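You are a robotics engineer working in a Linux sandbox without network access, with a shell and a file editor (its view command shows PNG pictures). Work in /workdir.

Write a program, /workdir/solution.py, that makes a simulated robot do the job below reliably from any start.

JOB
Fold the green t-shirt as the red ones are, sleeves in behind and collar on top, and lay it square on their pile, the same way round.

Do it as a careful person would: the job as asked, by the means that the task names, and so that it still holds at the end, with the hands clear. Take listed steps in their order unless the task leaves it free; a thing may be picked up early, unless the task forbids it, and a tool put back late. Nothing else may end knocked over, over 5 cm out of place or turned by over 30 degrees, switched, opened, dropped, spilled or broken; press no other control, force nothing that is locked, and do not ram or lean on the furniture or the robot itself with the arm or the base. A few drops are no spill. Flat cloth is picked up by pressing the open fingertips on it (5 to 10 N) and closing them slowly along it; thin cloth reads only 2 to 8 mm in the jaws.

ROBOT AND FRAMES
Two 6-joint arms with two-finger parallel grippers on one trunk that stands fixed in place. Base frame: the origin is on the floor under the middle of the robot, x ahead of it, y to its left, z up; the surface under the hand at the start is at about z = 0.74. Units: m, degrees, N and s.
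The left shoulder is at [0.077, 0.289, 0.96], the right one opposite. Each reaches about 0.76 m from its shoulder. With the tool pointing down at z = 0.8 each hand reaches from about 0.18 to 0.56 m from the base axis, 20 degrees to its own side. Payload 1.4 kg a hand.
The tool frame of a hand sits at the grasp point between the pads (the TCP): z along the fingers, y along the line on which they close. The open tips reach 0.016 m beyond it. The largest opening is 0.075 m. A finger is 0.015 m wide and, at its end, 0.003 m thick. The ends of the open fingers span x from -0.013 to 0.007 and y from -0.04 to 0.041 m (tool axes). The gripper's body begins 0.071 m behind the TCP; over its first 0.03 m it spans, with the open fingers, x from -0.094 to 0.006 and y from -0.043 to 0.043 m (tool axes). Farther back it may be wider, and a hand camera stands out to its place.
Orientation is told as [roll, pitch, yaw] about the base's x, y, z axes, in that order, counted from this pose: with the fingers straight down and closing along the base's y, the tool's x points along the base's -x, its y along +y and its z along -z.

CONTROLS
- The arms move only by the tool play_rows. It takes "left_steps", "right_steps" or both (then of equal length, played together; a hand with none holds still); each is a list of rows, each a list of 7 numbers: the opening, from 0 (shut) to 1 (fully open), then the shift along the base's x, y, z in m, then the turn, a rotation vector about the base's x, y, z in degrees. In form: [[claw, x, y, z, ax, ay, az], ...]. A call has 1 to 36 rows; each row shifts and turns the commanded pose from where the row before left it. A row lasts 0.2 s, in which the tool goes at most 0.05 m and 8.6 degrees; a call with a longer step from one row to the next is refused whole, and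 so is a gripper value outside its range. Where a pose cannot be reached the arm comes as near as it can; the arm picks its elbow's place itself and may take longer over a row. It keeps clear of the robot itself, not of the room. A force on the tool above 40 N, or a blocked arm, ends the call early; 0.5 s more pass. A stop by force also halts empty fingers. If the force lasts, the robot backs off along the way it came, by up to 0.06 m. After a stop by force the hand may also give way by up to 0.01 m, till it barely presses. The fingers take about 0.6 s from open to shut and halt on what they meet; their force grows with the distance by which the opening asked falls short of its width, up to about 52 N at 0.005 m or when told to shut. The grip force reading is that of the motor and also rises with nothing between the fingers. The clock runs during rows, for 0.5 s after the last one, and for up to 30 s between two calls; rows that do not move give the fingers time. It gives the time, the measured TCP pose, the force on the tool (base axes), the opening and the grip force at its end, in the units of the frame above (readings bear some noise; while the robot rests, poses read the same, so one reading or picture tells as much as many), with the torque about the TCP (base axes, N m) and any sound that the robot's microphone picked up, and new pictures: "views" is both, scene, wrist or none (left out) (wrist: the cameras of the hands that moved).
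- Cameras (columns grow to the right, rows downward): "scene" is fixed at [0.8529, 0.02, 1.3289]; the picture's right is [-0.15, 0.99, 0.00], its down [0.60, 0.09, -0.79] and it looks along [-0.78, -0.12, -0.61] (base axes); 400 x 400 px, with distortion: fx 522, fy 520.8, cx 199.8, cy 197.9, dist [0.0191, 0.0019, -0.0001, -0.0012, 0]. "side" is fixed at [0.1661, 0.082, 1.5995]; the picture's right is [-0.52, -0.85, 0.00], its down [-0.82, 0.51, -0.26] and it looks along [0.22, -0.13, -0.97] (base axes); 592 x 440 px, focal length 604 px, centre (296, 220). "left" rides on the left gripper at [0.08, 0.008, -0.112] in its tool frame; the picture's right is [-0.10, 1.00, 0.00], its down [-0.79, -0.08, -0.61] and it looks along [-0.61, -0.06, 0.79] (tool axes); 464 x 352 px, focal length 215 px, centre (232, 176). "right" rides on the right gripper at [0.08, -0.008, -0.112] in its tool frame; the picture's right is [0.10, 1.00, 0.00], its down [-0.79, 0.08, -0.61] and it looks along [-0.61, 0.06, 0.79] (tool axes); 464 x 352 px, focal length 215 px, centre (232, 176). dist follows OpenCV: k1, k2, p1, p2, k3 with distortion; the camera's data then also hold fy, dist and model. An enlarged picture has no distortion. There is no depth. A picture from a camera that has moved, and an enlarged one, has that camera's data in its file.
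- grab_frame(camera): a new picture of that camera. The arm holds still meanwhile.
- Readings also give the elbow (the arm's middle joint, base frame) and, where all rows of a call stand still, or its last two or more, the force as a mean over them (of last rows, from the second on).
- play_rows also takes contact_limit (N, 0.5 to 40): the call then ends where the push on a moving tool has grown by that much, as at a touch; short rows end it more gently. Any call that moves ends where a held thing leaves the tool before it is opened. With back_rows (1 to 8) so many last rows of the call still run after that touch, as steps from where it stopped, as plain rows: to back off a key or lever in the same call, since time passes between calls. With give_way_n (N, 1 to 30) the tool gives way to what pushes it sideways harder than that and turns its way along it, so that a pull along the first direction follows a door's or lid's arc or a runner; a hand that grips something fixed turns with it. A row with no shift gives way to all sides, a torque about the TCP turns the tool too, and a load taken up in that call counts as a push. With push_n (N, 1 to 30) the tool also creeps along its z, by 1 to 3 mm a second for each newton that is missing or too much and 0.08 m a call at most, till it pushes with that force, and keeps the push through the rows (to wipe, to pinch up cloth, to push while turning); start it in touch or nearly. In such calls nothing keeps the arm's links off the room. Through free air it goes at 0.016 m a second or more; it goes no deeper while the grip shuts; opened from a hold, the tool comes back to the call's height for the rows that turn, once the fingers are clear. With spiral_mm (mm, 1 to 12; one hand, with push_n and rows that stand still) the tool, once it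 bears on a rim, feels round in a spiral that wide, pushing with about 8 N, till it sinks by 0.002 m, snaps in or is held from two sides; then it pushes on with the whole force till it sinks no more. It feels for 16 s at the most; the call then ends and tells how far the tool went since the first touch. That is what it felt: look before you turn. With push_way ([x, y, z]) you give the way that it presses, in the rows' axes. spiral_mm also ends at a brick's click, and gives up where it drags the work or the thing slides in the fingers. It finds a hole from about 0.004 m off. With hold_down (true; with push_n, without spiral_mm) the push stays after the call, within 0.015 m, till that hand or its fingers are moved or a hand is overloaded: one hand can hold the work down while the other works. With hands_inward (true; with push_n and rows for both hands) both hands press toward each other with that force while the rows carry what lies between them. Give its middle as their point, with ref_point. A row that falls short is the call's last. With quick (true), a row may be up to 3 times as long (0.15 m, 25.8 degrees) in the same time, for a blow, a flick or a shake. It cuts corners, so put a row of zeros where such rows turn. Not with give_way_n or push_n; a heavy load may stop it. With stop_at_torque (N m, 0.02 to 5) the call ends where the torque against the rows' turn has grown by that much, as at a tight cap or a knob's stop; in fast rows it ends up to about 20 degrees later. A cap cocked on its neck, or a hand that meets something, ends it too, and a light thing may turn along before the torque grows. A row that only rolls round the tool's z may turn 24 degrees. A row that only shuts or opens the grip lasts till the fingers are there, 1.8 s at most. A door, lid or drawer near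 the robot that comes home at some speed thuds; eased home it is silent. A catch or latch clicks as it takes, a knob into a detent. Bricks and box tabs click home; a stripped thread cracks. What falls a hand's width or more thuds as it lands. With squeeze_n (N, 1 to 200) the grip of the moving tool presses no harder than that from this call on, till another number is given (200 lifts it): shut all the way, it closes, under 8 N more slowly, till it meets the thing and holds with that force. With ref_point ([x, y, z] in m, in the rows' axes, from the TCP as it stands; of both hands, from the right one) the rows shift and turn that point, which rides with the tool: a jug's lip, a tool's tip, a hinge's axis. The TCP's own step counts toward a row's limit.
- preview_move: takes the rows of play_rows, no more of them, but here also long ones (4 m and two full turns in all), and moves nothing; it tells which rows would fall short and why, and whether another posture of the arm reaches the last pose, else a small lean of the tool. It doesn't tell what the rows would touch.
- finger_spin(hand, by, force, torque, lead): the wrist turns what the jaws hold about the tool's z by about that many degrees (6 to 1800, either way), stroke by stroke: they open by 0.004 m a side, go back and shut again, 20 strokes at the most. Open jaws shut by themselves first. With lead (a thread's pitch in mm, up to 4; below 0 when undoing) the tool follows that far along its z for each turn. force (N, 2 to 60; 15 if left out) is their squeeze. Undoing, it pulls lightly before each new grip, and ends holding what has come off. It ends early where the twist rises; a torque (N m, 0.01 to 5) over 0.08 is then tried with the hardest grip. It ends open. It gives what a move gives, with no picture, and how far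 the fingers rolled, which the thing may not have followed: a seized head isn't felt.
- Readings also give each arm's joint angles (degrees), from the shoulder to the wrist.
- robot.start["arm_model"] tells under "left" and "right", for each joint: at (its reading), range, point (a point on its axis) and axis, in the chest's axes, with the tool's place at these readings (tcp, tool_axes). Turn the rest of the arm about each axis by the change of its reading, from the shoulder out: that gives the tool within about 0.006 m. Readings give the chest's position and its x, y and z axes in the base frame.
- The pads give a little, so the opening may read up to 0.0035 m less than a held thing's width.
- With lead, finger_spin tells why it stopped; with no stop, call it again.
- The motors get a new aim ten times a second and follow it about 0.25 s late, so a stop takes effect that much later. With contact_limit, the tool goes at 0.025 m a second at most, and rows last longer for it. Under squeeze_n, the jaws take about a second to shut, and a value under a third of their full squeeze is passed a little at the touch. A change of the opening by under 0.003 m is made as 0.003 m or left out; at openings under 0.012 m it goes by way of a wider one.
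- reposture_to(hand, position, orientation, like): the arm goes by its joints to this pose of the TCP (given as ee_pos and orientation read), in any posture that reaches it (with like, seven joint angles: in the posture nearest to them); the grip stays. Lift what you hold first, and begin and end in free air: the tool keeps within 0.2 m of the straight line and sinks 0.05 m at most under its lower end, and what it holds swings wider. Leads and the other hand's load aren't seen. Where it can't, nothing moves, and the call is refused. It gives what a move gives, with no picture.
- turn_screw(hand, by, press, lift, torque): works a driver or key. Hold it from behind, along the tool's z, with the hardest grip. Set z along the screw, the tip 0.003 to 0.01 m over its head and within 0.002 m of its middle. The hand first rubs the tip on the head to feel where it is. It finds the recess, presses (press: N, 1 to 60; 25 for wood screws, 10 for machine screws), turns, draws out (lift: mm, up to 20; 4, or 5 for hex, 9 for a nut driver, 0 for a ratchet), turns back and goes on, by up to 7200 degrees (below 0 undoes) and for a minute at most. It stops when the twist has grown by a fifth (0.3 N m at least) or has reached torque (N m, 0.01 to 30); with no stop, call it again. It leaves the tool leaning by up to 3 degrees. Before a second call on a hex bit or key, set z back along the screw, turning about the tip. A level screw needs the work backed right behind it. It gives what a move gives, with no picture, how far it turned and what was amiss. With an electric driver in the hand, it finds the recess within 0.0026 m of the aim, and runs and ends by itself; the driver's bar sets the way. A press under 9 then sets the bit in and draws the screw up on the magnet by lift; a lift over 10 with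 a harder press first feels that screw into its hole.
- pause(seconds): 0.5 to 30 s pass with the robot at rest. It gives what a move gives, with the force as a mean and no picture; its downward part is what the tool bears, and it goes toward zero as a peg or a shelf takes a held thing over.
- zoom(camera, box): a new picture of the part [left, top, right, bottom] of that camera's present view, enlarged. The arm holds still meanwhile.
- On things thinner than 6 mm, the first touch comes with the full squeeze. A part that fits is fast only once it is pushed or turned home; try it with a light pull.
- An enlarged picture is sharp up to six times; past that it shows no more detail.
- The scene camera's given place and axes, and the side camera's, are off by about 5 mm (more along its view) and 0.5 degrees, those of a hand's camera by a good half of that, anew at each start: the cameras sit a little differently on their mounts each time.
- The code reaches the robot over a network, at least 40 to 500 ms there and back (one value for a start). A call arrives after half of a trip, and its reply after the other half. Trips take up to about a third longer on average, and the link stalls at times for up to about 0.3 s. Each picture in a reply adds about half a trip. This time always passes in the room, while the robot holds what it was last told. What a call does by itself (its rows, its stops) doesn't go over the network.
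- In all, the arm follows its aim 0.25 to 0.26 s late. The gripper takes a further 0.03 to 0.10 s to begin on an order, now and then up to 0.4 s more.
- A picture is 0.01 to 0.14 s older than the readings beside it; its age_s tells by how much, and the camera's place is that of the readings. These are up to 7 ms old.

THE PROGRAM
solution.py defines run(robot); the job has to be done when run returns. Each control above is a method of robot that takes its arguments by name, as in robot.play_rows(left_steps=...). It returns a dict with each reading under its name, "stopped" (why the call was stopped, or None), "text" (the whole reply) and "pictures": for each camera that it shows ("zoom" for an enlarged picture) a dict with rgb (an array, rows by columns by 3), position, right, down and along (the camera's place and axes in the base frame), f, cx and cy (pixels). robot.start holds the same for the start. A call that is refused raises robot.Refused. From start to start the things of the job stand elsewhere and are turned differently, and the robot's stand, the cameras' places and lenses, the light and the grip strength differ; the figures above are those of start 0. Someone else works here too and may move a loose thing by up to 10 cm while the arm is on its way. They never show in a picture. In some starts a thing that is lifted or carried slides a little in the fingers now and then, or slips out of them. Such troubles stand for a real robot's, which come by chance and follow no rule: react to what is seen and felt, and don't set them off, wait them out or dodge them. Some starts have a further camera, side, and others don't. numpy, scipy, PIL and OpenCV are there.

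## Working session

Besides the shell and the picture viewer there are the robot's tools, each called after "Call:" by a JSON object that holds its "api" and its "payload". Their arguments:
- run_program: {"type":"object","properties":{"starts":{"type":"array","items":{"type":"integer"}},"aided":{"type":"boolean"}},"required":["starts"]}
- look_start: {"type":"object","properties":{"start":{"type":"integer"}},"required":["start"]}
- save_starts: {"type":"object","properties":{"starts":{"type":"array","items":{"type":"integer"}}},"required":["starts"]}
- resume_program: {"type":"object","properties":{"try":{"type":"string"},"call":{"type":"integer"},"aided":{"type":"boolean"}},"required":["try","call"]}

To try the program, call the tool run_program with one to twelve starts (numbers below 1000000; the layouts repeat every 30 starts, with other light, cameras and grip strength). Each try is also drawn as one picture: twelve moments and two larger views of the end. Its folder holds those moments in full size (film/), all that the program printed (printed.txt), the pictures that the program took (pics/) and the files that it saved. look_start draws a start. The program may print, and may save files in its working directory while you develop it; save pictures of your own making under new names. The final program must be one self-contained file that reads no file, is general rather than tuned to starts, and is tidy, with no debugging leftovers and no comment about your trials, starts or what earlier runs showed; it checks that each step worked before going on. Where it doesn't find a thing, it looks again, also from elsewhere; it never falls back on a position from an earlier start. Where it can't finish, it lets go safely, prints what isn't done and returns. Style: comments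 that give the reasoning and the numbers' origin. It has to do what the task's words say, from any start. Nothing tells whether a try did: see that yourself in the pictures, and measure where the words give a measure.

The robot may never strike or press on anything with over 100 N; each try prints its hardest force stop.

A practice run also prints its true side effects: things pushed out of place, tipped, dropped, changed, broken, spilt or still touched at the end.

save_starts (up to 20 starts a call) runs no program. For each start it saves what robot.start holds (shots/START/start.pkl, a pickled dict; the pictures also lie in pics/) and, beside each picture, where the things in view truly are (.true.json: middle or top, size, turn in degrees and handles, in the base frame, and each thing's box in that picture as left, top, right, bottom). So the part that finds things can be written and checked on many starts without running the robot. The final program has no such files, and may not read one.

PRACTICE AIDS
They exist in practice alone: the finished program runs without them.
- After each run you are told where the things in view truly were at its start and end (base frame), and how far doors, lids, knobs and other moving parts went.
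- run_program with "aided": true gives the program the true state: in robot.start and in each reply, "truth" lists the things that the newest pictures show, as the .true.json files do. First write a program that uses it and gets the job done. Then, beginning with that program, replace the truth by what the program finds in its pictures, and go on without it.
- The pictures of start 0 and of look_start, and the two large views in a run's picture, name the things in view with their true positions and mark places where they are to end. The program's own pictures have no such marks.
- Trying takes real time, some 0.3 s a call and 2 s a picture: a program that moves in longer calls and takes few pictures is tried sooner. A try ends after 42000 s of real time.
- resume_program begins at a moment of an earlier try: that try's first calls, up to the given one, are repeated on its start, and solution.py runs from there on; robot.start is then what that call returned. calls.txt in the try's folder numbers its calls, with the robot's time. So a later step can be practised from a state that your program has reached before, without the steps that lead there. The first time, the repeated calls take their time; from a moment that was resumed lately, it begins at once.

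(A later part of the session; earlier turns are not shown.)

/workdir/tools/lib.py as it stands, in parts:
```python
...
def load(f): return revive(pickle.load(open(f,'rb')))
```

```bash
cd /workdir; cat tools/ends.py tools/first.py tools/seq.py; python3 tools/seq.py 023
```

```text
# usage: ends.py RUN cols width start... : last view on the pile of each try, with the pile's outline
exec(open('/workdir/tools/tops.py').read().split("if __name__")[0])
ims=[];names=[]
for s in sys.argv[4:]:
    s,_,k=s.partition(':')
    fs=sorted(glob.glob(f'/workdir/runs/{sys.argv[1]}_start{s}/tr_*_after_pile.pkl')+glob.glob(f'/workdir/runs/{sys.argv[1]}_start{s}/tr_*_after_nudge.pkl'))
    if not fs: continue
    f=fs[int(k or -1)];d=load(f);c=d['lines'][0][:4].mean(0);g=Grid(c,(0.15,0.135),0.0006)
    im=mosaic(d['views'],g,d['z']);im=np.clip((im/255.)**0.75*270,0,255).astype(np.uint8)
    for p in d['lines'][0][:4]: cv2.drawMarker(im,tuple(np.round(g.to_px(p)).astype(int).tolist()),(0,255,255),0,12,1)
    ims.append(im);names.append(f.split('start')[1].replace('tr_','').replace('after_','')[:-4])
sheet(ims,'/workdir/v/a.png',int(sys.argv[2]),int(sys.argv[3]),names)
# usage: first.py RUN width tags(comma; tag or tag:index) start... : one column per start
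exec(open('/workdir/tools/tops.py').read().split("if __name__")[0])
ims=[];names=[];starts=sys.argv[4:]
for tag in sys.argv[3].split(','):
    tag,_,k=tag.partition(':');k=int(k or 0)
    for s in starts:
        fs=sorted(glob.glob(f'/workdir/runs/{sys.argv[1]}_start{s}/tr_*_after_{tag}.pkl'))
        half={'half':(0.15,0.15),'pile':(0.16,0.15),'nudge':(0.16,0.15),'strip':(0.13,0.24)}.get(tag,(0.25,0.27))
        if -len(fs)<=k<len(fs): im=draw(fs[k],None,half,0.0012);names.append(fs[k].split('start')[1].replace('tr_','').replace('after_','')[:-4])
        else: im=np.zeros((int(half[0]*2/0.0012),int(half[1]*2/0.0012),3),np.uint8);names.append('')
        w=int(sys.argv[2]);im=cv2.resize(im,(w,int(w*half[0]/half[1])),interpolation=cv2.INTER_AREA)
        cv2.putText(im,names[-1],(2,12),0,0.42,(0,0,0),3);cv2.putText(im,names[-1],(2,12),0,0.42,(255,255,255),1);ims.append(im)
n=len(starts)
cv2.imwrite('/workdir/v/a.png',np.vstack([np.hstack(ims[k:k+n]) for k in range(0,len(ims),n)]))
# one line per try: the sequence of looks, troubles and missing plans
import sys,glob,re
for d in sorted(glob.glob(f'/workdir/runs/{sys.argv[1]}_start*'),key=lambda d:int(d.split('start')[-1])):
    o=[];n=0
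    for l in open(d+'/log.txt'):
        m=re.match(r'(\d+) \[',l)
        if m:
            n=m[1]
            if 'STOPPED' in l: o.append('STOP@'+n)
            elif '|!!' in l: o.append('!!@'+n)
        m=re.match(r"\s+# (after_\w+|end|TROUBLE.*|MISS.*|no plan|lie \S+)",l)
        if m: o.append(m[1].replace('after_','').replace('lie ','m')+('@'+n if m[1].startswith('after') else ''))
        if l.startswith('Traceback'): o.append('EXC')
    print(d.split('start')[-1],' '.join(o))
62 start@93 m0.27 spread@120 m0.73 hem@138 m0.81 side@153 m1.06 over@176 m0.83 strip@193 no plan half@210 pile@228 nudge@241 m0.37
66 start@88 m0.27 spread@120 m0.4 hem@135 m0.5 spread@167 m0.45 side@187 m0.83 over@202 m0.89 strip@219 half@236 pile@251 m0.36
67 start@88 m0.27 spread@114 m0.62 hem@129 m1.32 side@145 m1.1 over@161 m0.88 strip@178 m0.44 side@195 m0.93 over@211 m0.87 strip@228 m0.44 side@245 m0.83 over@261 m0.81 strip@278 m0.46
68 start@88 m0.28 spread@114 m0.56 hem@129 m1.34 side@144 m1.34 over@160 m0.89 strip@177 half@194 pile@212
74 start@93 m0.28 spread@120 m0.66 hem@136 m1.27 side@156 m1.25 over@172 m0.89 strip@189 half@206 pile@221 nudge@230
75 start@88 m0.27 spread@115 m0.64 hem@130 m1.34 side@145 m0.94 over@161 m0.83 strip@178 half@195 pile@213 nudge@225 m0.37 MISS the fingers missed the cloth nudge@233 m0.37
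77 start@88 m0.28 spread@114 m0.53 hem@130 m1.27 side@145 m1.37 over@161 m0.76 strip@178 half@195 pile@216 nudge@228
79 start@88 m0.3 spread@115 m0.48 side@131 m0.84 side@146 m0.97 over@161 m0.88 strip@178 m0.44 spread@205 m0.88 hem@221 m1.43
82 start@88 m0.29 spread@115 m0.44 side@130 m0.72 no plan no plan spread@157 m0.77 side@172 m0.67 no plan no plan spread@199 m0.89 no plan hem@214 m1.17
83 start@92 m0.27 spread@119 m0.59 hem@134 m1.09 MISS the cloth isn't where it was seen hem@144 m1.07 side@158 m0.95 over@173 m0.91 strip@190 half@207 pile@222 nudge@231 m0.37
86 start@89 m0.31 spread@120 m0.67 hem@143 m0.97 side@159 m1.1 over@175 m0.8 strip@192 half@209 pile@225
87 start@92 m0.28 spread@119 m0.7 hem@135 m1.0 side@151 m1.13 side@166 m1.27 over@182 m0.85 strip@200 half@217 pile@238 nudge@250 m0.4
```

```bash
cd /workdir; python3 tools/first.py 023 250 side,over,strip,half,pile 62 66 67 68 74 75; cp v/a.png v/b.png; python3 tools/first.py 023 250 side,over,strip,half,pile 77 79 82 83 86 87
```

```text
(no output)
```

View /workdir/v/b.png

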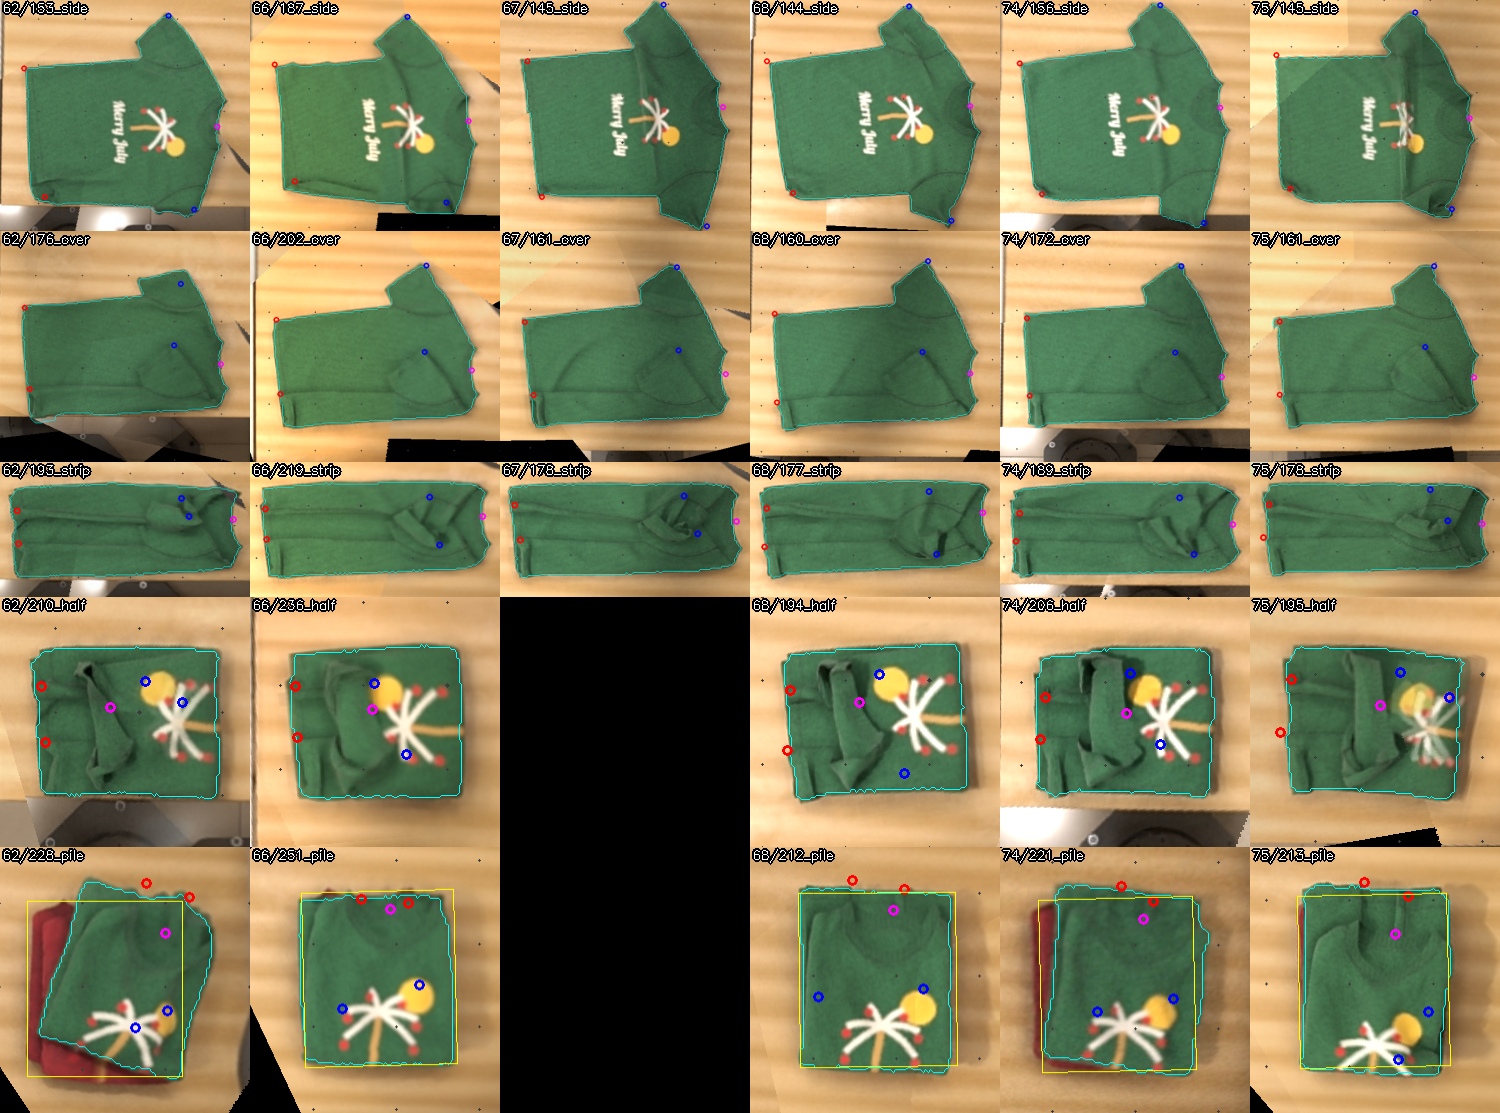

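View /workdir/v/a.png

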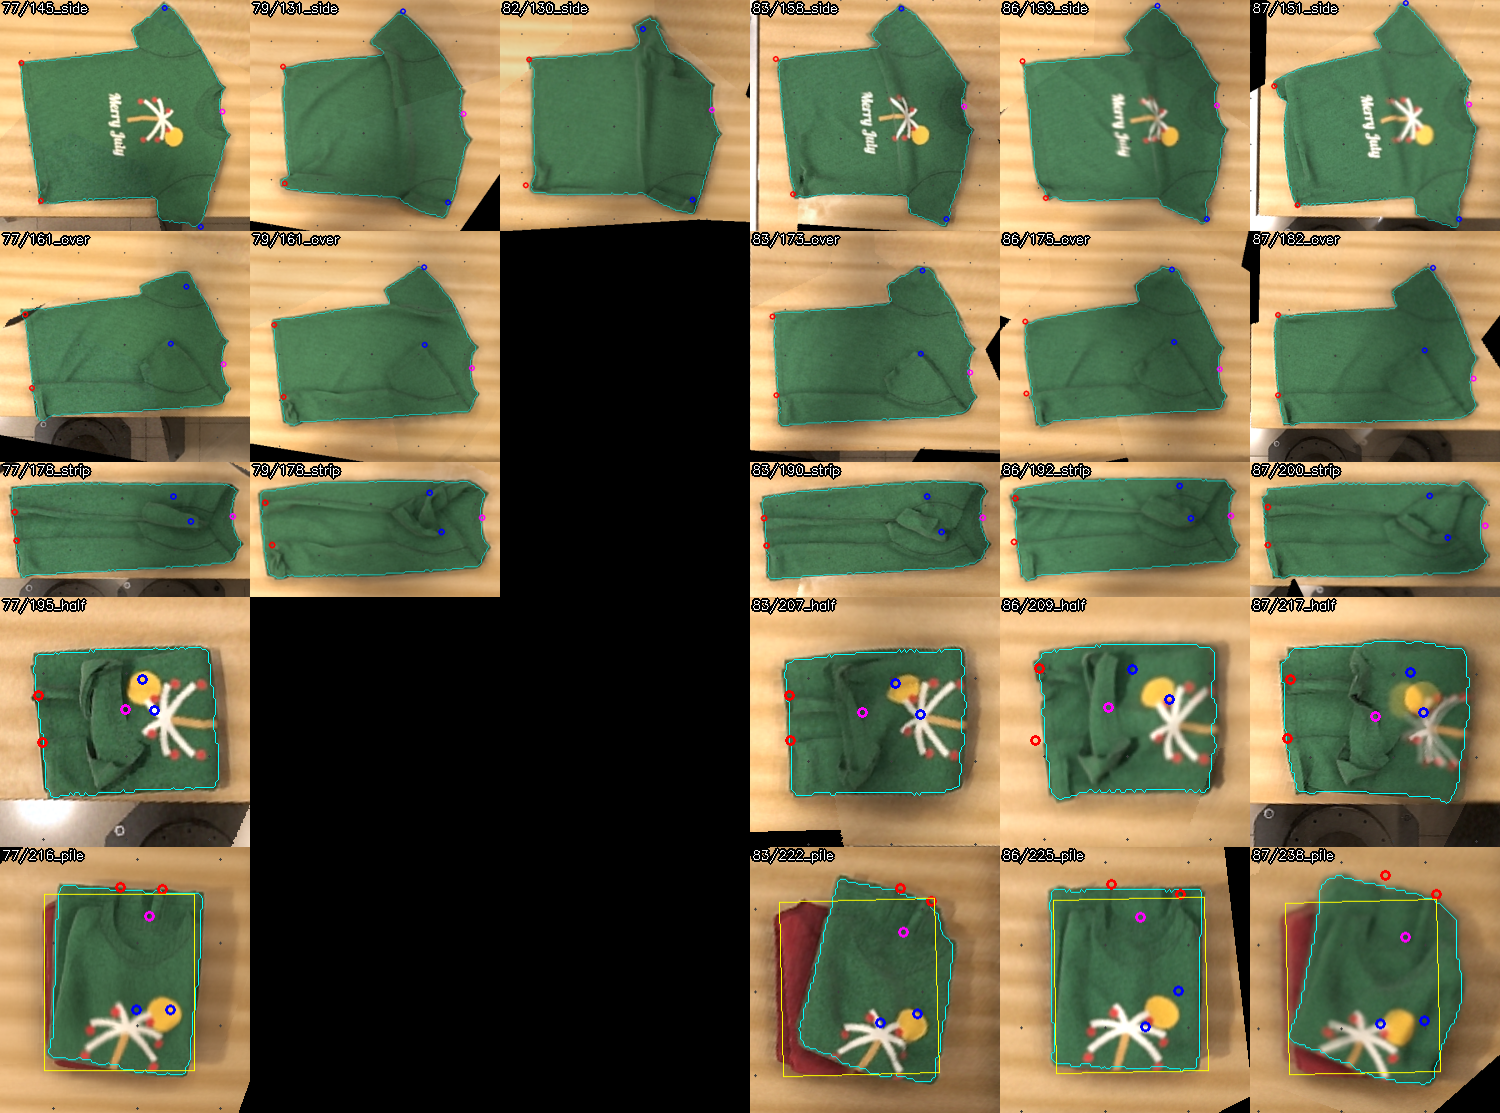

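```bash
cd /workdir; python3 tools/ends.py 023 5 300 62:0 62 66 68 74:0 74 75:0 77:0 77 83:0 83 86 87:0 87 75:1; grep -h "# tow\|# lies\|# nudge\|# fault\|# pile" runs/023_start{62,83,87,74,77,68,86,66,75}/log.txt | cut -c1-230
```

```text
   # pile {'centre': array([ 0.504, -0.727]), 'yaw': 0.0, 'size': array([0.21 , 0.186])}
   # tow 0.12 98 1.08 0.77
   # tow 0.08 86 1.04 0.75
   # tow 0.04 74 1.03 0.74
   # tow 0 62 0.99 0.72
   # pile {'centre': array([ 0.497, -0.727]), 'yaw': 0.0, 'size': array([0.21 , 0.186])}
   # lies [ 0.018 -0.031] -16.9 [0.209 0.171] askew 0.065 out 0.005 fill 0.98 chest [-0.06  -0.025] creases 0.1
   # fault isn't square on the pile
   # nudge [-0.093  0.066] [-0.045 -0.   ] expect [-0.012 -0.017] -6.6
   # pile {'centre': array([ 0.497, -0.727]), 'yaw': 0.0, 'size': array([0.21 , 0.186])}
   # lies [-0.001 -0.016] -2.9 [0.221 0.177] askew 0.022 out 0.003 fill 1.02 chest [-0.065 -0.021] creases 0.1
   # fault isn't square on the pile
   # pile {'centre': array([ 0.406, -0.725]), 'yaw': 1.4144259691238403, 'size': array([0.21 , 0.187])}
   # tow 0.12 55 1.04 0.68
   # pile {'centre': array([ 0.406, -0.725]), 'yaw': 1.4144259691238403, 'size': array([0.21 , 0.187])}
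   # lies [ 0.008 -0.029] -15.0 [0.215 0.164] askew 0.059 out 0.005 fill 0.97 chest [-0.062 -0.023] creases 0.0
   # fault isn't of the pile's size
   # nudge [-0.096  0.062] [-0.037 -0.004] expect [-0.017 -0.019] -6.3
   # pile {'centre': array([ 0.406, -0.725]), 'yaw': 1.4144259691238403, 'size': array([0.21 , 0.187])}
   # lies [-0.009 -0.015] -8.0 [0.226 0.167] askew 0.032 out 0.01 fill 1.02 chest [-0.068 -0.023] creases 0.0
   # fault isn't square on the pile
   # pile {'centre': array([ 0.45 , -0.725]), 'yaw': 1.273051381111145, 'size': array([0.207, 0.182])}
   # tow 0.12 73 1.07 0.72
   # tow 0.08 62 1.03 0.69
   # pile {'centre': array([ 0.45 , -0.725]), 'yaw': 1.273051381111145, 'size': array([0.207, 0.182])}
   # lies [ 0.008 -0.022] -14.4 [0.221 0.179] askew 0.052 out 0.01 fill 1.0 chest [-0.065 -0.01 ] creases 1.3
   # fault isn't square on the pile
   # nudge [-0.099  0.07 ] [-0.037 -0.008] expect [-0.014 -0.015] -4.7
   # pile {'centre': array([ 0.45 , -0.725]), 'yaw': 1.273051381111145, 'size': array([0.207, 0.182])}
   # lies [-0.006 -0.012] -6.2 [0.235 0.18 ] askew 0.026 out 0.009 fill 1.02 chest [-0.076 -0.01 ] creases 2.5
   # fault isn't square on the pile
   # pile {'centre': array([ 0.453, -0.678]), 'yaw': 1.218859076499939, 'size': array([0.208, 0.185])}
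   # tow 0.12 64 1.07 0.7
   # tow 0.08 52 1.03 0.67
   # pile {'centre': array([ 0.453, -0.678]), 'yaw': 1.218859076499939, 'size': array([0.208, 0.185])}
   # lies [ 0.007 -0.012] -7.2 [0.211 0.178] askew 0.025 out 0.006 fill 1.02 chest [-0.055 -0.021] creases 0.0
   # fault isn't square on the pile
   # nudge [-0.093  0.069] [-0.02  -0.004] expect [-0.007 -0.007] -2.1
   # pile {'centre': array([ 0.453, -0.678]), 'yaw': 1.218859076499939, 'size': array([0.208, 0.185])}
   # lies [-0.003 -0.005] -1.6 [0.217 0.177] askew 0.008 out 0.004 fill 1.01 chest [-0.058 -0.022] creases 0.0
   # fault None
   # pile {'centre': array([ 0.452, -0.578]), 'yaw': 0.0, 'size': array([0.212, 0.18 ])}
   # tow 0.12 61 1.04 0.68
   # pile {'centre': array([ 0.452, -0.578]), 'yaw': 0.0, 'size': array([0.212, 0.18 ])}
   # lies [ 0.006 -0.008] -4.6 [0.214 0.17 ] askew 0.017 out 0.006 fill 1.03 chest [-0.054 -0.029] creases 1.1
   # fault isn't square on the pile
   # nudge [-0.095  0.065] [-0.012 -0.004] expect [-0.002 -0.006] -1.2
   # pile {'centre': array([ 0.452, -0.578]), 'yaw': 0.0, 'size': array([0.212, 0.18 ])}
   # lies [ 0.001 -0.005] -2.4 [0.22  0.172] askew 0.01 out 0.004 fill 1.02 chest [-0.055 -0.025] creases 0.0
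   # fault None
   # pile {'centre': array([ 0.396, -0.678]), 'yaw': 0.7073102593421936, 'size': array([0.209, 0.188])}
   # tow 0.12 45 1.07 0.67
   # pile {'centre': array([ 0.396, -0.678]), 'yaw': 0.7073102593421936, 'size': array([0.209, 0.188])}
   # lies [0.001 0.002] -1.5 [0.216 0.177] askew 0.005 out 0.004 fill 1.02 chest [-0.053 -0.024] creases 0.0
   # fault None
   # pile {'centre': array([ 0.351, -0.531]), 'yaw': 1.123305082321167, 'size': array([0.209, 0.182])}
   # tow 0.12 47 0.98 0.61
   # pile {'centre': array([ 0.351, -0.531]), 'yaw': 1.123305082321167, 'size': array([0.209, 0.182])}
   # lies [0.009 0.006] -1.5 [0.214 0.177] askew 0.012 out 0.003 fill 1.03 chest [-0.057 -0.018] creases 0.8
   # fault None
   # pile {'centre': array([ 0.358, -0.679]), 'yaw': 1.36391019821167, 'size': array([0.21 , 0.182])}
   # tow 0.12 37 1.05 0.62
   # pile {'centre': array([ 0.358, -0.679]), 'yaw': 1.36391019821167, 'size': array([0.21 , 0.182])}
   # lies [-0.002  0.004] 0.6 [0.202 0.179] askew 0.005 out 0.004 fill 1.01 chest [-0.04  -0.022] creases 0.0
   # fault isn't of the pile's size
   # pile {'centre': array([ 0.403, -0.429]), 'yaw': 1.1457481384277344, 'size': array([0.208, 0.179])}
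   # tow 0.12 57 0.93 0.63
   # pile {'centre': array([ 0.403, -0.429]), 'yaw': 1.1457481384277344, 'size': array([0.208, 0.179])}
   # lies [ 0.001 -0.002] -3.7 [0.222 0.169] askew 0.009 out 0.005 fill 1.03 chest [-0.072 -0.02 ] creases 2.4
   # fault has its collar out of place
   # nudge [-0.099  0.064] [-0.008 -0.004] expect [-0.004 -0.001] -1.2
   # pile {'centre': array([ 0.403, -0.429]), 'yaw': 1.1457481384277344, 'size': array([0.208, 0.179])}
   # lies [-0.002 -0.001] -2.0 [0.224 0.171] askew 0.005 out 0.004 fill 1.01 chest [-0.074 -0.017] creases 2.5
   # fault has its collar out of place
   # pile {'centre': array([ 0.403, -0.429]), 'yaw': 1.1457481384277344, 'size': array([0.208, 0.179])}
   # lies [-0.  0.] -2.1 [0.222 0.17 ] askew 0.004 out 0.006 fill 1.02 chest [-0.072 -0.018] creases 0.6
   # fault has its collar out of place
```

View /workdir/v/a.png

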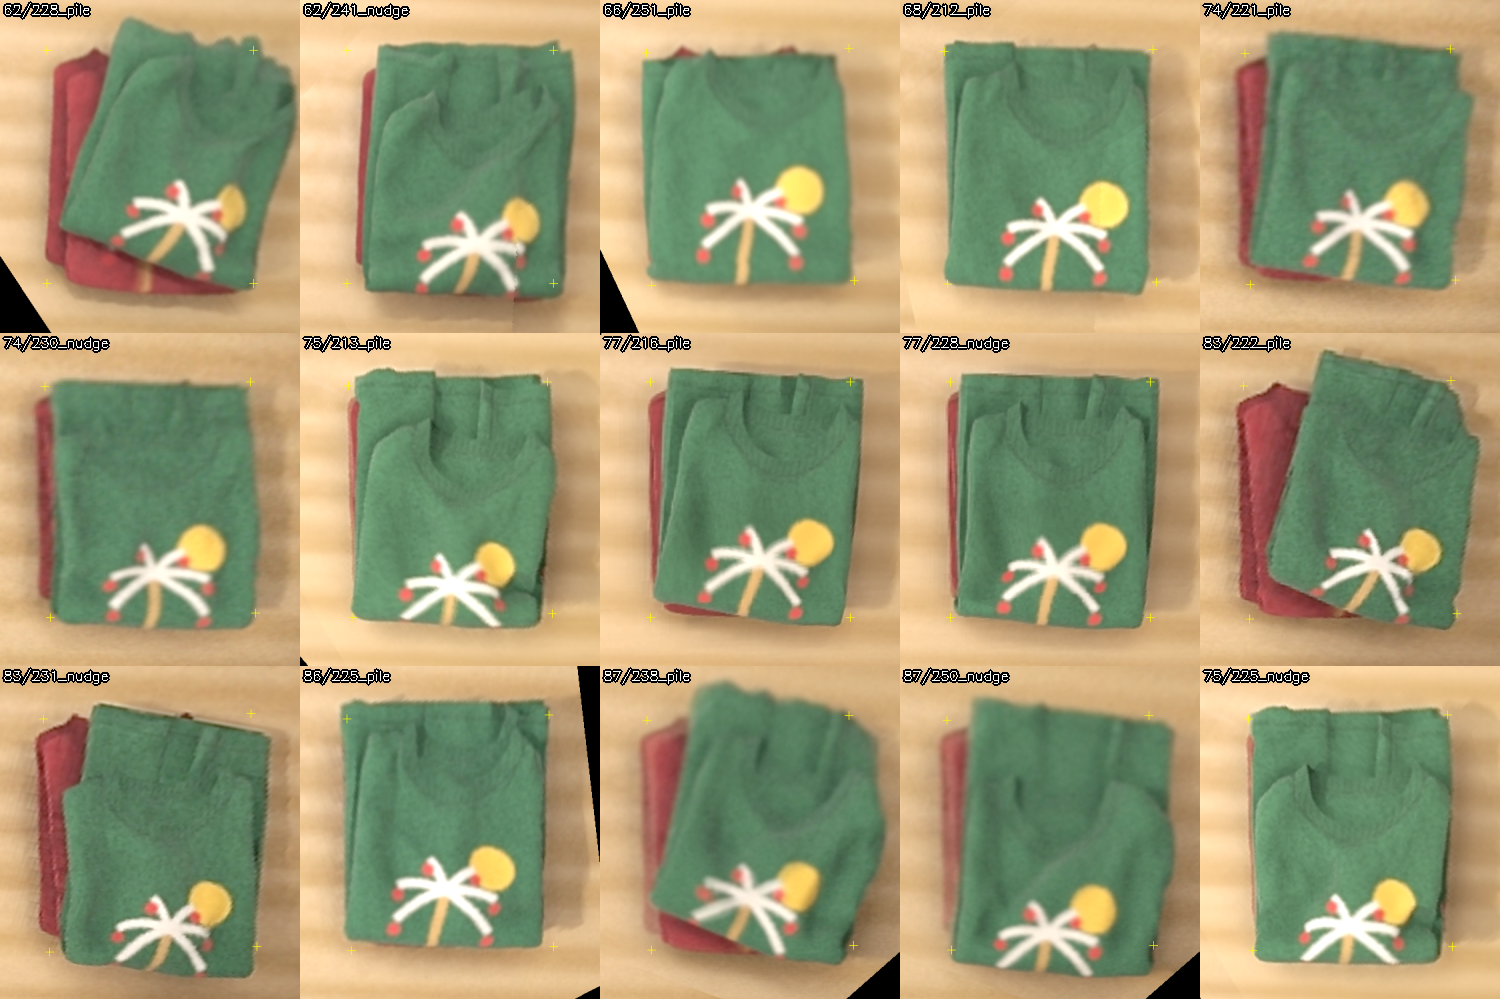

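```bash
cd /workdir; ls runs/023_start68 | head -20; cat /tmp/t30.py | head -40; grep "^T\|^R\| T \| R " runs/023_start68/log.txt | tail -3 | cut -c1-1500
```

```text
calls.txt
film
film.png
log.txt
pics
printed.txt
s_167_fold_scene.jpg
s_168_fold_side.jpg
s_169_fold_left.jpg
s_170_fold_right.jpg
s_184_fold_scene.jpg
s_185_fold_side.jpg
s_186_fold_left.jpg
s_187_fold_right.jpg
s_203_tow_side.jpg
s_204_tow_right.jpg
solution.py
tr_079_room.pkl
tr_088_after_start.pkl
tr_091_hover.pkl
import pickle,glob,re,numpy as np
np.set_printoptions(precision=3,suppress=True,linewidth=200)
for f in sorted(glob.glob('runs/020_start*/tr_*_after_pile.pkl')+glob.glob('runs/020_start*/tr_*_after_nudge.pkl')):
    d=pickle.load(open(f,'rb'));t=d['truth'];c=np.array(t['corners']);o=np.array(t['own_corners']);ol=d['outline']
    c=c[np.argsort(c[:,0])];fold=c[:2,0].mean();far=c[2:,0].mean()
    mid=ol[np.abs(ol[:,1]-c[:,1].mean())<0.06];v0=np.median(mid[mid[:,0]<c[:,0].mean(),0]);v1=np.median(mid[mid[:,0]>c[:,0].mean(),0])
    cy=np.sort(c[:,1]);side=ol[np.abs(ol[:,0]-c[:,0].mean())<0.07];w0=np.median(side[side[:,1]<cy.mean(),1]);w1=np.median(side[side[:,1]>cy.mean(),1])
    print(f.split('start')[1].replace('tr_','').replace('after_','')[:-4].ljust(14),'corner len %.3f wid %.3f | hem-fold %.3f neck-fold %.3f neck z %.3f top %.3f| vis len %.3f wid %.3f  fold vis-true %.3f far %.3f'%(far-fold,cy[2:].mean()-cy[:2].mean(),o[:2,0].mean()-fold,t['neck'][0]-fold,t['neck'][2],t['top_z'],v1-v0,w1-w0,v0-fold,v1-o[:2,0].mean()))
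   T {'own_corners': [[0.516, -0.648, 0.791], [0.505, -0.711, 0.794], [0.376, -0.607, 0.79], [0.383, -0.733, 0.795]], 'neck': [0.479, -0.696, 0.789], 'top_z': 0.815}
   T {'own_corners': [[0.516, -0.648, 0.791], [0.505, -0.711, 0.794], [0.376, -0.607, 0.79], [0.383, -0.733, 0.795]], 'neck': [0.479, -0.696, 0.789], 'top_z': 0.815}
   T {'own_corners': [[0.515, -0.647, 0.791], [0.505, -0.71, 0.793], [0.375, -0.607, 0.79], [0.385, -0.733, 0.795]], 'neck': [0.479, -0.696, 0.787], 'top_z': 0.814}
```

```bash
cd /workdir; cat tools/shear.py; cat tools/dev.py; cat exp/e15.py
```

```text
import pickle,glob,re,sys,numpy as np,math
np.set_printoptions(precision=3,suppress=True,linewidth=200)
def rot(p,a): c,s=math.cos(a),math.sin(a);return np.asarray(p)[...,:2]@np.array([[c,-s],[s,c]])
for d0 in sorted(glob.glob(f'runs/{sys.argv[1]}_start*')):
    out=d0.split('start')[1].ljust(3)
    for f in sorted(glob.glob(d0+'/tr_*_after_half.pkl')+glob.glob(d0+'/tr_*_after_pile.pkl')+glob.glob(d0+'/tr_*_after_nudge.pkl'))[:3]:
        t=pickle.load(open(f,'rb'))['truth'];a=math.pi/2 if 'half' in f else 0
        c=rot(t['corners'],a);o=rot(t['own_corners'],a);n=rot(t['neck'],a)
        c=c[np.argsort(c[:,0])];f2=c[:2][np.argsort(c[:2,1])];e2=c[2:][np.argsort(c[2:,1])]
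        fy=math.atan2(-(f2[1,0]-f2[0,0]),f2[1,1]-f2[0,1]);fm=f2.mean(0)
        L=lambda p:rot(p-fm,fy)
        out+=' | %s foldyaw %5.1f hem %s neck %s slv %s'%(f.split('_')[-1][:4],math.degrees(fy),(L(o[:2].mean(0))*100).round(1),(L(n)*100).round(1),(L(o[2:])[:,1]*100).round(0))
    print(out.replace('[ ','[').replace('  ',' '))


# ======================= development harness (not part of the final program)
import time, pickle, os, traceback
cv2.setNumThreads(1)
np.set_printoptions(precision=3, suppress=True, linewidth=200)
_T0 = time.time()
_N = [0]
def log(*a):
    with open('log.txt', 'a') as f: print(*a, file=f)
def _plain(v):
    if isinstance(v, dict): return {k: _plain(x) for k, x in v.items()}
    if isinstance(v, (list, tuple)): return [_plain(x) for x in v]
    if type(v).__module__ in ('numpy', 'builtins') : return v
    return {'__cls__': type(v).__name__, **{k: _plain(x) for k, x in vars(v).items() if k not in ('robot', 'xy', 'reply')}}
def trace(tag, *a, **data):
    log('   #', tag, *a)
    if data:
        with open(f'tr_{_N[0]:03d}_{tag}.pkl', 'wb') as f: pickle.dump(_plain(dict(data, truth=_TR[0], call=_N[0])), f)
_TR = [None];_RED = {}
class Recorder:
    def __init__(s, robot): s._r = robot; s.start = robot.start; s.Refused = robot.Refused; s._truth(robot.start)
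    def _truth(s, r):
        for t in r.get('truth') or []:
            if 'red' in t['name']:
                k, now = round(t['centre'][2], 2) > 0.76, (t['centre'][:2], t['yaw'])
                if _RED.get(k) != now: _RED[k] = now; log('   R', 'top' if k else 'low', *now)
            if 'green' in t['name'] and t != _TR[0]:
                _TR[0] = t; log('   T', {k: t.get(k) for k in ('own_corners', 'neck', 'top_z')})
    def __getattr__(s, name):
        def call(**kw):
            r = getattr(s._r, name)(**kw); _N[0] += 1
            o = f"{_N[0]} [{r.get('time', 0):.1f}|{time.time()-_T0:.0f}] {name}"
            if name == 'play_rows':
                for h in HANDS:
                    if h + '_steps' in kw: o += f" {h[0]}{len(kw[h+'_steps'])}:{np.array(r[h+'_ee_pos'])} F{r[h+'_ft_force']} w{r[h+'_gripper_width']}"
            for k, v in r.items():
                if k not in ('stopped', 'text', 'time', 'pictures', 'truth', 'chest position', 'chest axes', 'arm_model', 'stops so far', 'taken') and not k.startswith(('left_', 'right_')) and 'joints allow' not in k: o += f' |!! {k}: {v}'
            if r.get('stopped'): o += ' STOPPED'
            log(o); s._truth(r)
            return r
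        return call

def snap(rig,tag,cams=('scene','side')):
    for c in cams:
        if c in rig.robot.start['pictures']:
            cv2.imwrite(f's_{_N[0]:03d}_{tag}_{c}.jpg',rig.robot.grab_frame(camera=c)['pictures'][c]['rgb'][...,::-1])
def variant(robot):
    p=robot.start['left_ee_pos']
    m=re.search(r'start(\d+)',os.getcwd())
    return int(m.group(1)) if m else int(round(abs(p[0])*1e4+abs(p[1])*1e4))
def guarded(f):
    def run(robot):
        try: f(Recorder(robot))
        except Exception as e:
            log(traceback.format_exc());print('EXC',repr(e)[:80])
    return run
def overdue(job):
    last=job.history[-1] if job.history else ''
    return time.time()-_T0>(6600 if last in ('over','strip','half') else 4500) and last not in ('pile','nudge') or time.time()-_T0>7500
_run=run
run=guarded(_run)
```

```bash
cd /workdir; python3 tools/shear.py 023; python3 - <<'E'
import pickle,glob,json
d=pickle.load(open(sorted(glob.glob('runs/023_start68/tr_*_after_pile.pkl'))[0],'rb'))
print(d['truth'])
f=sorted(glob.glob('shots/*/pics/*scene*.true.json')+glob.glob('shots/*/*scene*.true.json'))
print(f[:2])
print(json.dumps(json.load(open(f[0])))[:2500])
E
```

```text
62 | half foldyaw -0.3 hem [21. -1.3] neck [13. -2.2] slv [-3. -5.] | pile foldyaw -20.1 hem [21.3 -0.1] neck [16.4 -1.5] slv [-2. -5.] | nudg foldyaw -2.0 hem [21.7 -1.6] neck [16.7 -1.7] slv [-3. -5.]
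66 | half foldyaw  1.9 hem [19.5 -1.7] neck [10.4 -1.6] slv [4. -5.] | pile foldyaw -0.7 hem [19.8 -0.6] neck [18.9 -1.3] slv [4. -5.]
67 
68 | half foldyaw  4.0 hem [20.7 -0.6] neck [12.2 -2.2] slv [7. -5.] | pile foldyaw -2.4 hem [21.6 0.5] neck [18.6 -1.3] slv [7. -5.]
74 | half foldyaw -0.3 hem [19.5 -0.4] neck [9.5 -1. ] slv [3. -6.] | pile foldyaw -8.7 hem [20.9 0.2] neck [18. -0.9] slv [3. -6.] | nudg foldyaw -3.0 hem [21.1 0. ] neck [17.5 0.2] slv [3. -6.]
75 | half foldyaw -4.1 hem [20.3 -1. ] neck [9. -1.9] slv [-3. -6.] | pile foldyaw -1.7 hem [21.4 -0.9] neck [16. -2.2] slv [-3. -6.] | nudg foldyaw  0.7 hem [21.6 -1.4] neck [15.9 -1.2] slv [-3. -6.]
77 | half foldyaw  3.4 hem [20.7 -1.2] neck [10.4 -1.7] slv [-1. -5.] | pile foldyaw -7.4 hem [21.4 0.1] neck [18.2 -1.4] slv [-1. -5.] | nudg foldyaw -3.2 hem [21.8 -0.9] neck [18. -1.2] slv [-2. -5.]
79 
82 
83 | half foldyaw -1.4 hem [20.7 0.5] neck [12. -0.4] slv [-0. -4.] | pile foldyaw -16.3 hem [21.2 -0.2] neck [16.4 -0.1] slv [-0. -4.] | nudg foldyaw -5.4 hem [22.1 -1.3] neck [16.8 0.3] slv [-1. -5.]
86 | half foldyaw  0.7 hem [20.5 -1.6] neck [12. -1.2] slv [-2. -6.] | pile foldyaw -1.3 hem [21.2 -2.1] neck [17.8 -1.5] slv [-2. -6.]
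87 | half foldyaw -3.6 hem [21.2 -0.1] neck [10.8 0.1] slv [-1. -5.] | pile foldyaw -20.2 hem [21.7 1.5] neck [15.5 -0.1] slv [-1. -6.] | nudg foldyaw -3.8 hem [23.3 -1.7] neck [16. -0.3] slv [-1. -6.]
{'name': 'green t-shirt', 'centre': [0.386, -0.676, 0.792], 'corners': [[0.297, -0.59, 0.793], [0.29, -0.76, 0.794], [0.507, -0.771, 0.783], [0.514, -0.584, 0.788]], 'top_z': 0.814, 'own_corners': [[0.515, -0.647, 0.791], [0.505, -0.71, 0.793], [0.375, -0.607, 0.79], [0.385, -0.733, 0.795]], 'lies_open': 0.27, 'neck': [0.479, -0.696, 0.787]}
['shots/0/pics/000_scene.true.json', 'shots/1/pics/000_scene.true.json']
{"time_s": 0.0, "things": [{"name": "green t-shirt", "centre": [0.445, 0.033, 0.767], "corners": [[0.327, 0.019, 0.742], [0.502, -0.09, 0.758], [0.547, 0.026, 0.746], [0.416, 0.17, 0.742]], "top_z": 0.816, "own_corners": [[0.434, 0.119, 0.742], [0.435, 0.077, 0.742], [0.497, -0.016, 0.741], [0.393, 0.094, 0.751]], "lies_open": 0.24, "neck": [0.438, 0.127, 0.743], "box": [153, 292, 363, 403]}, {"name": "folded red t-shirt", "centre": [0.41, -0.431, 0.771], "size": [0.189, 0.229, 0.021], "yaw": -89.0, "tilt": 0, "foot_top_z": [0.761, 0.782], "box": [-6, 239, 13, 279]}, {"name": "folded red t-shirt", "centre": [0.42, -0.427, 0.75], "size": [0.189, 0.229, 0.021], "yaw": -91.0, "tilt": 0, "foot_top_z": [0.738, 0.762], "box": [-6, 255, 19, 304]}]}
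```

```bash
cd /workdir; cp runs/023_start68/film.png v/b.png; python3 -c "
import cv2;im=cv2.imread('v/b.png');print(im.shape)"
```

```text
(1000, 1280, 3)
```

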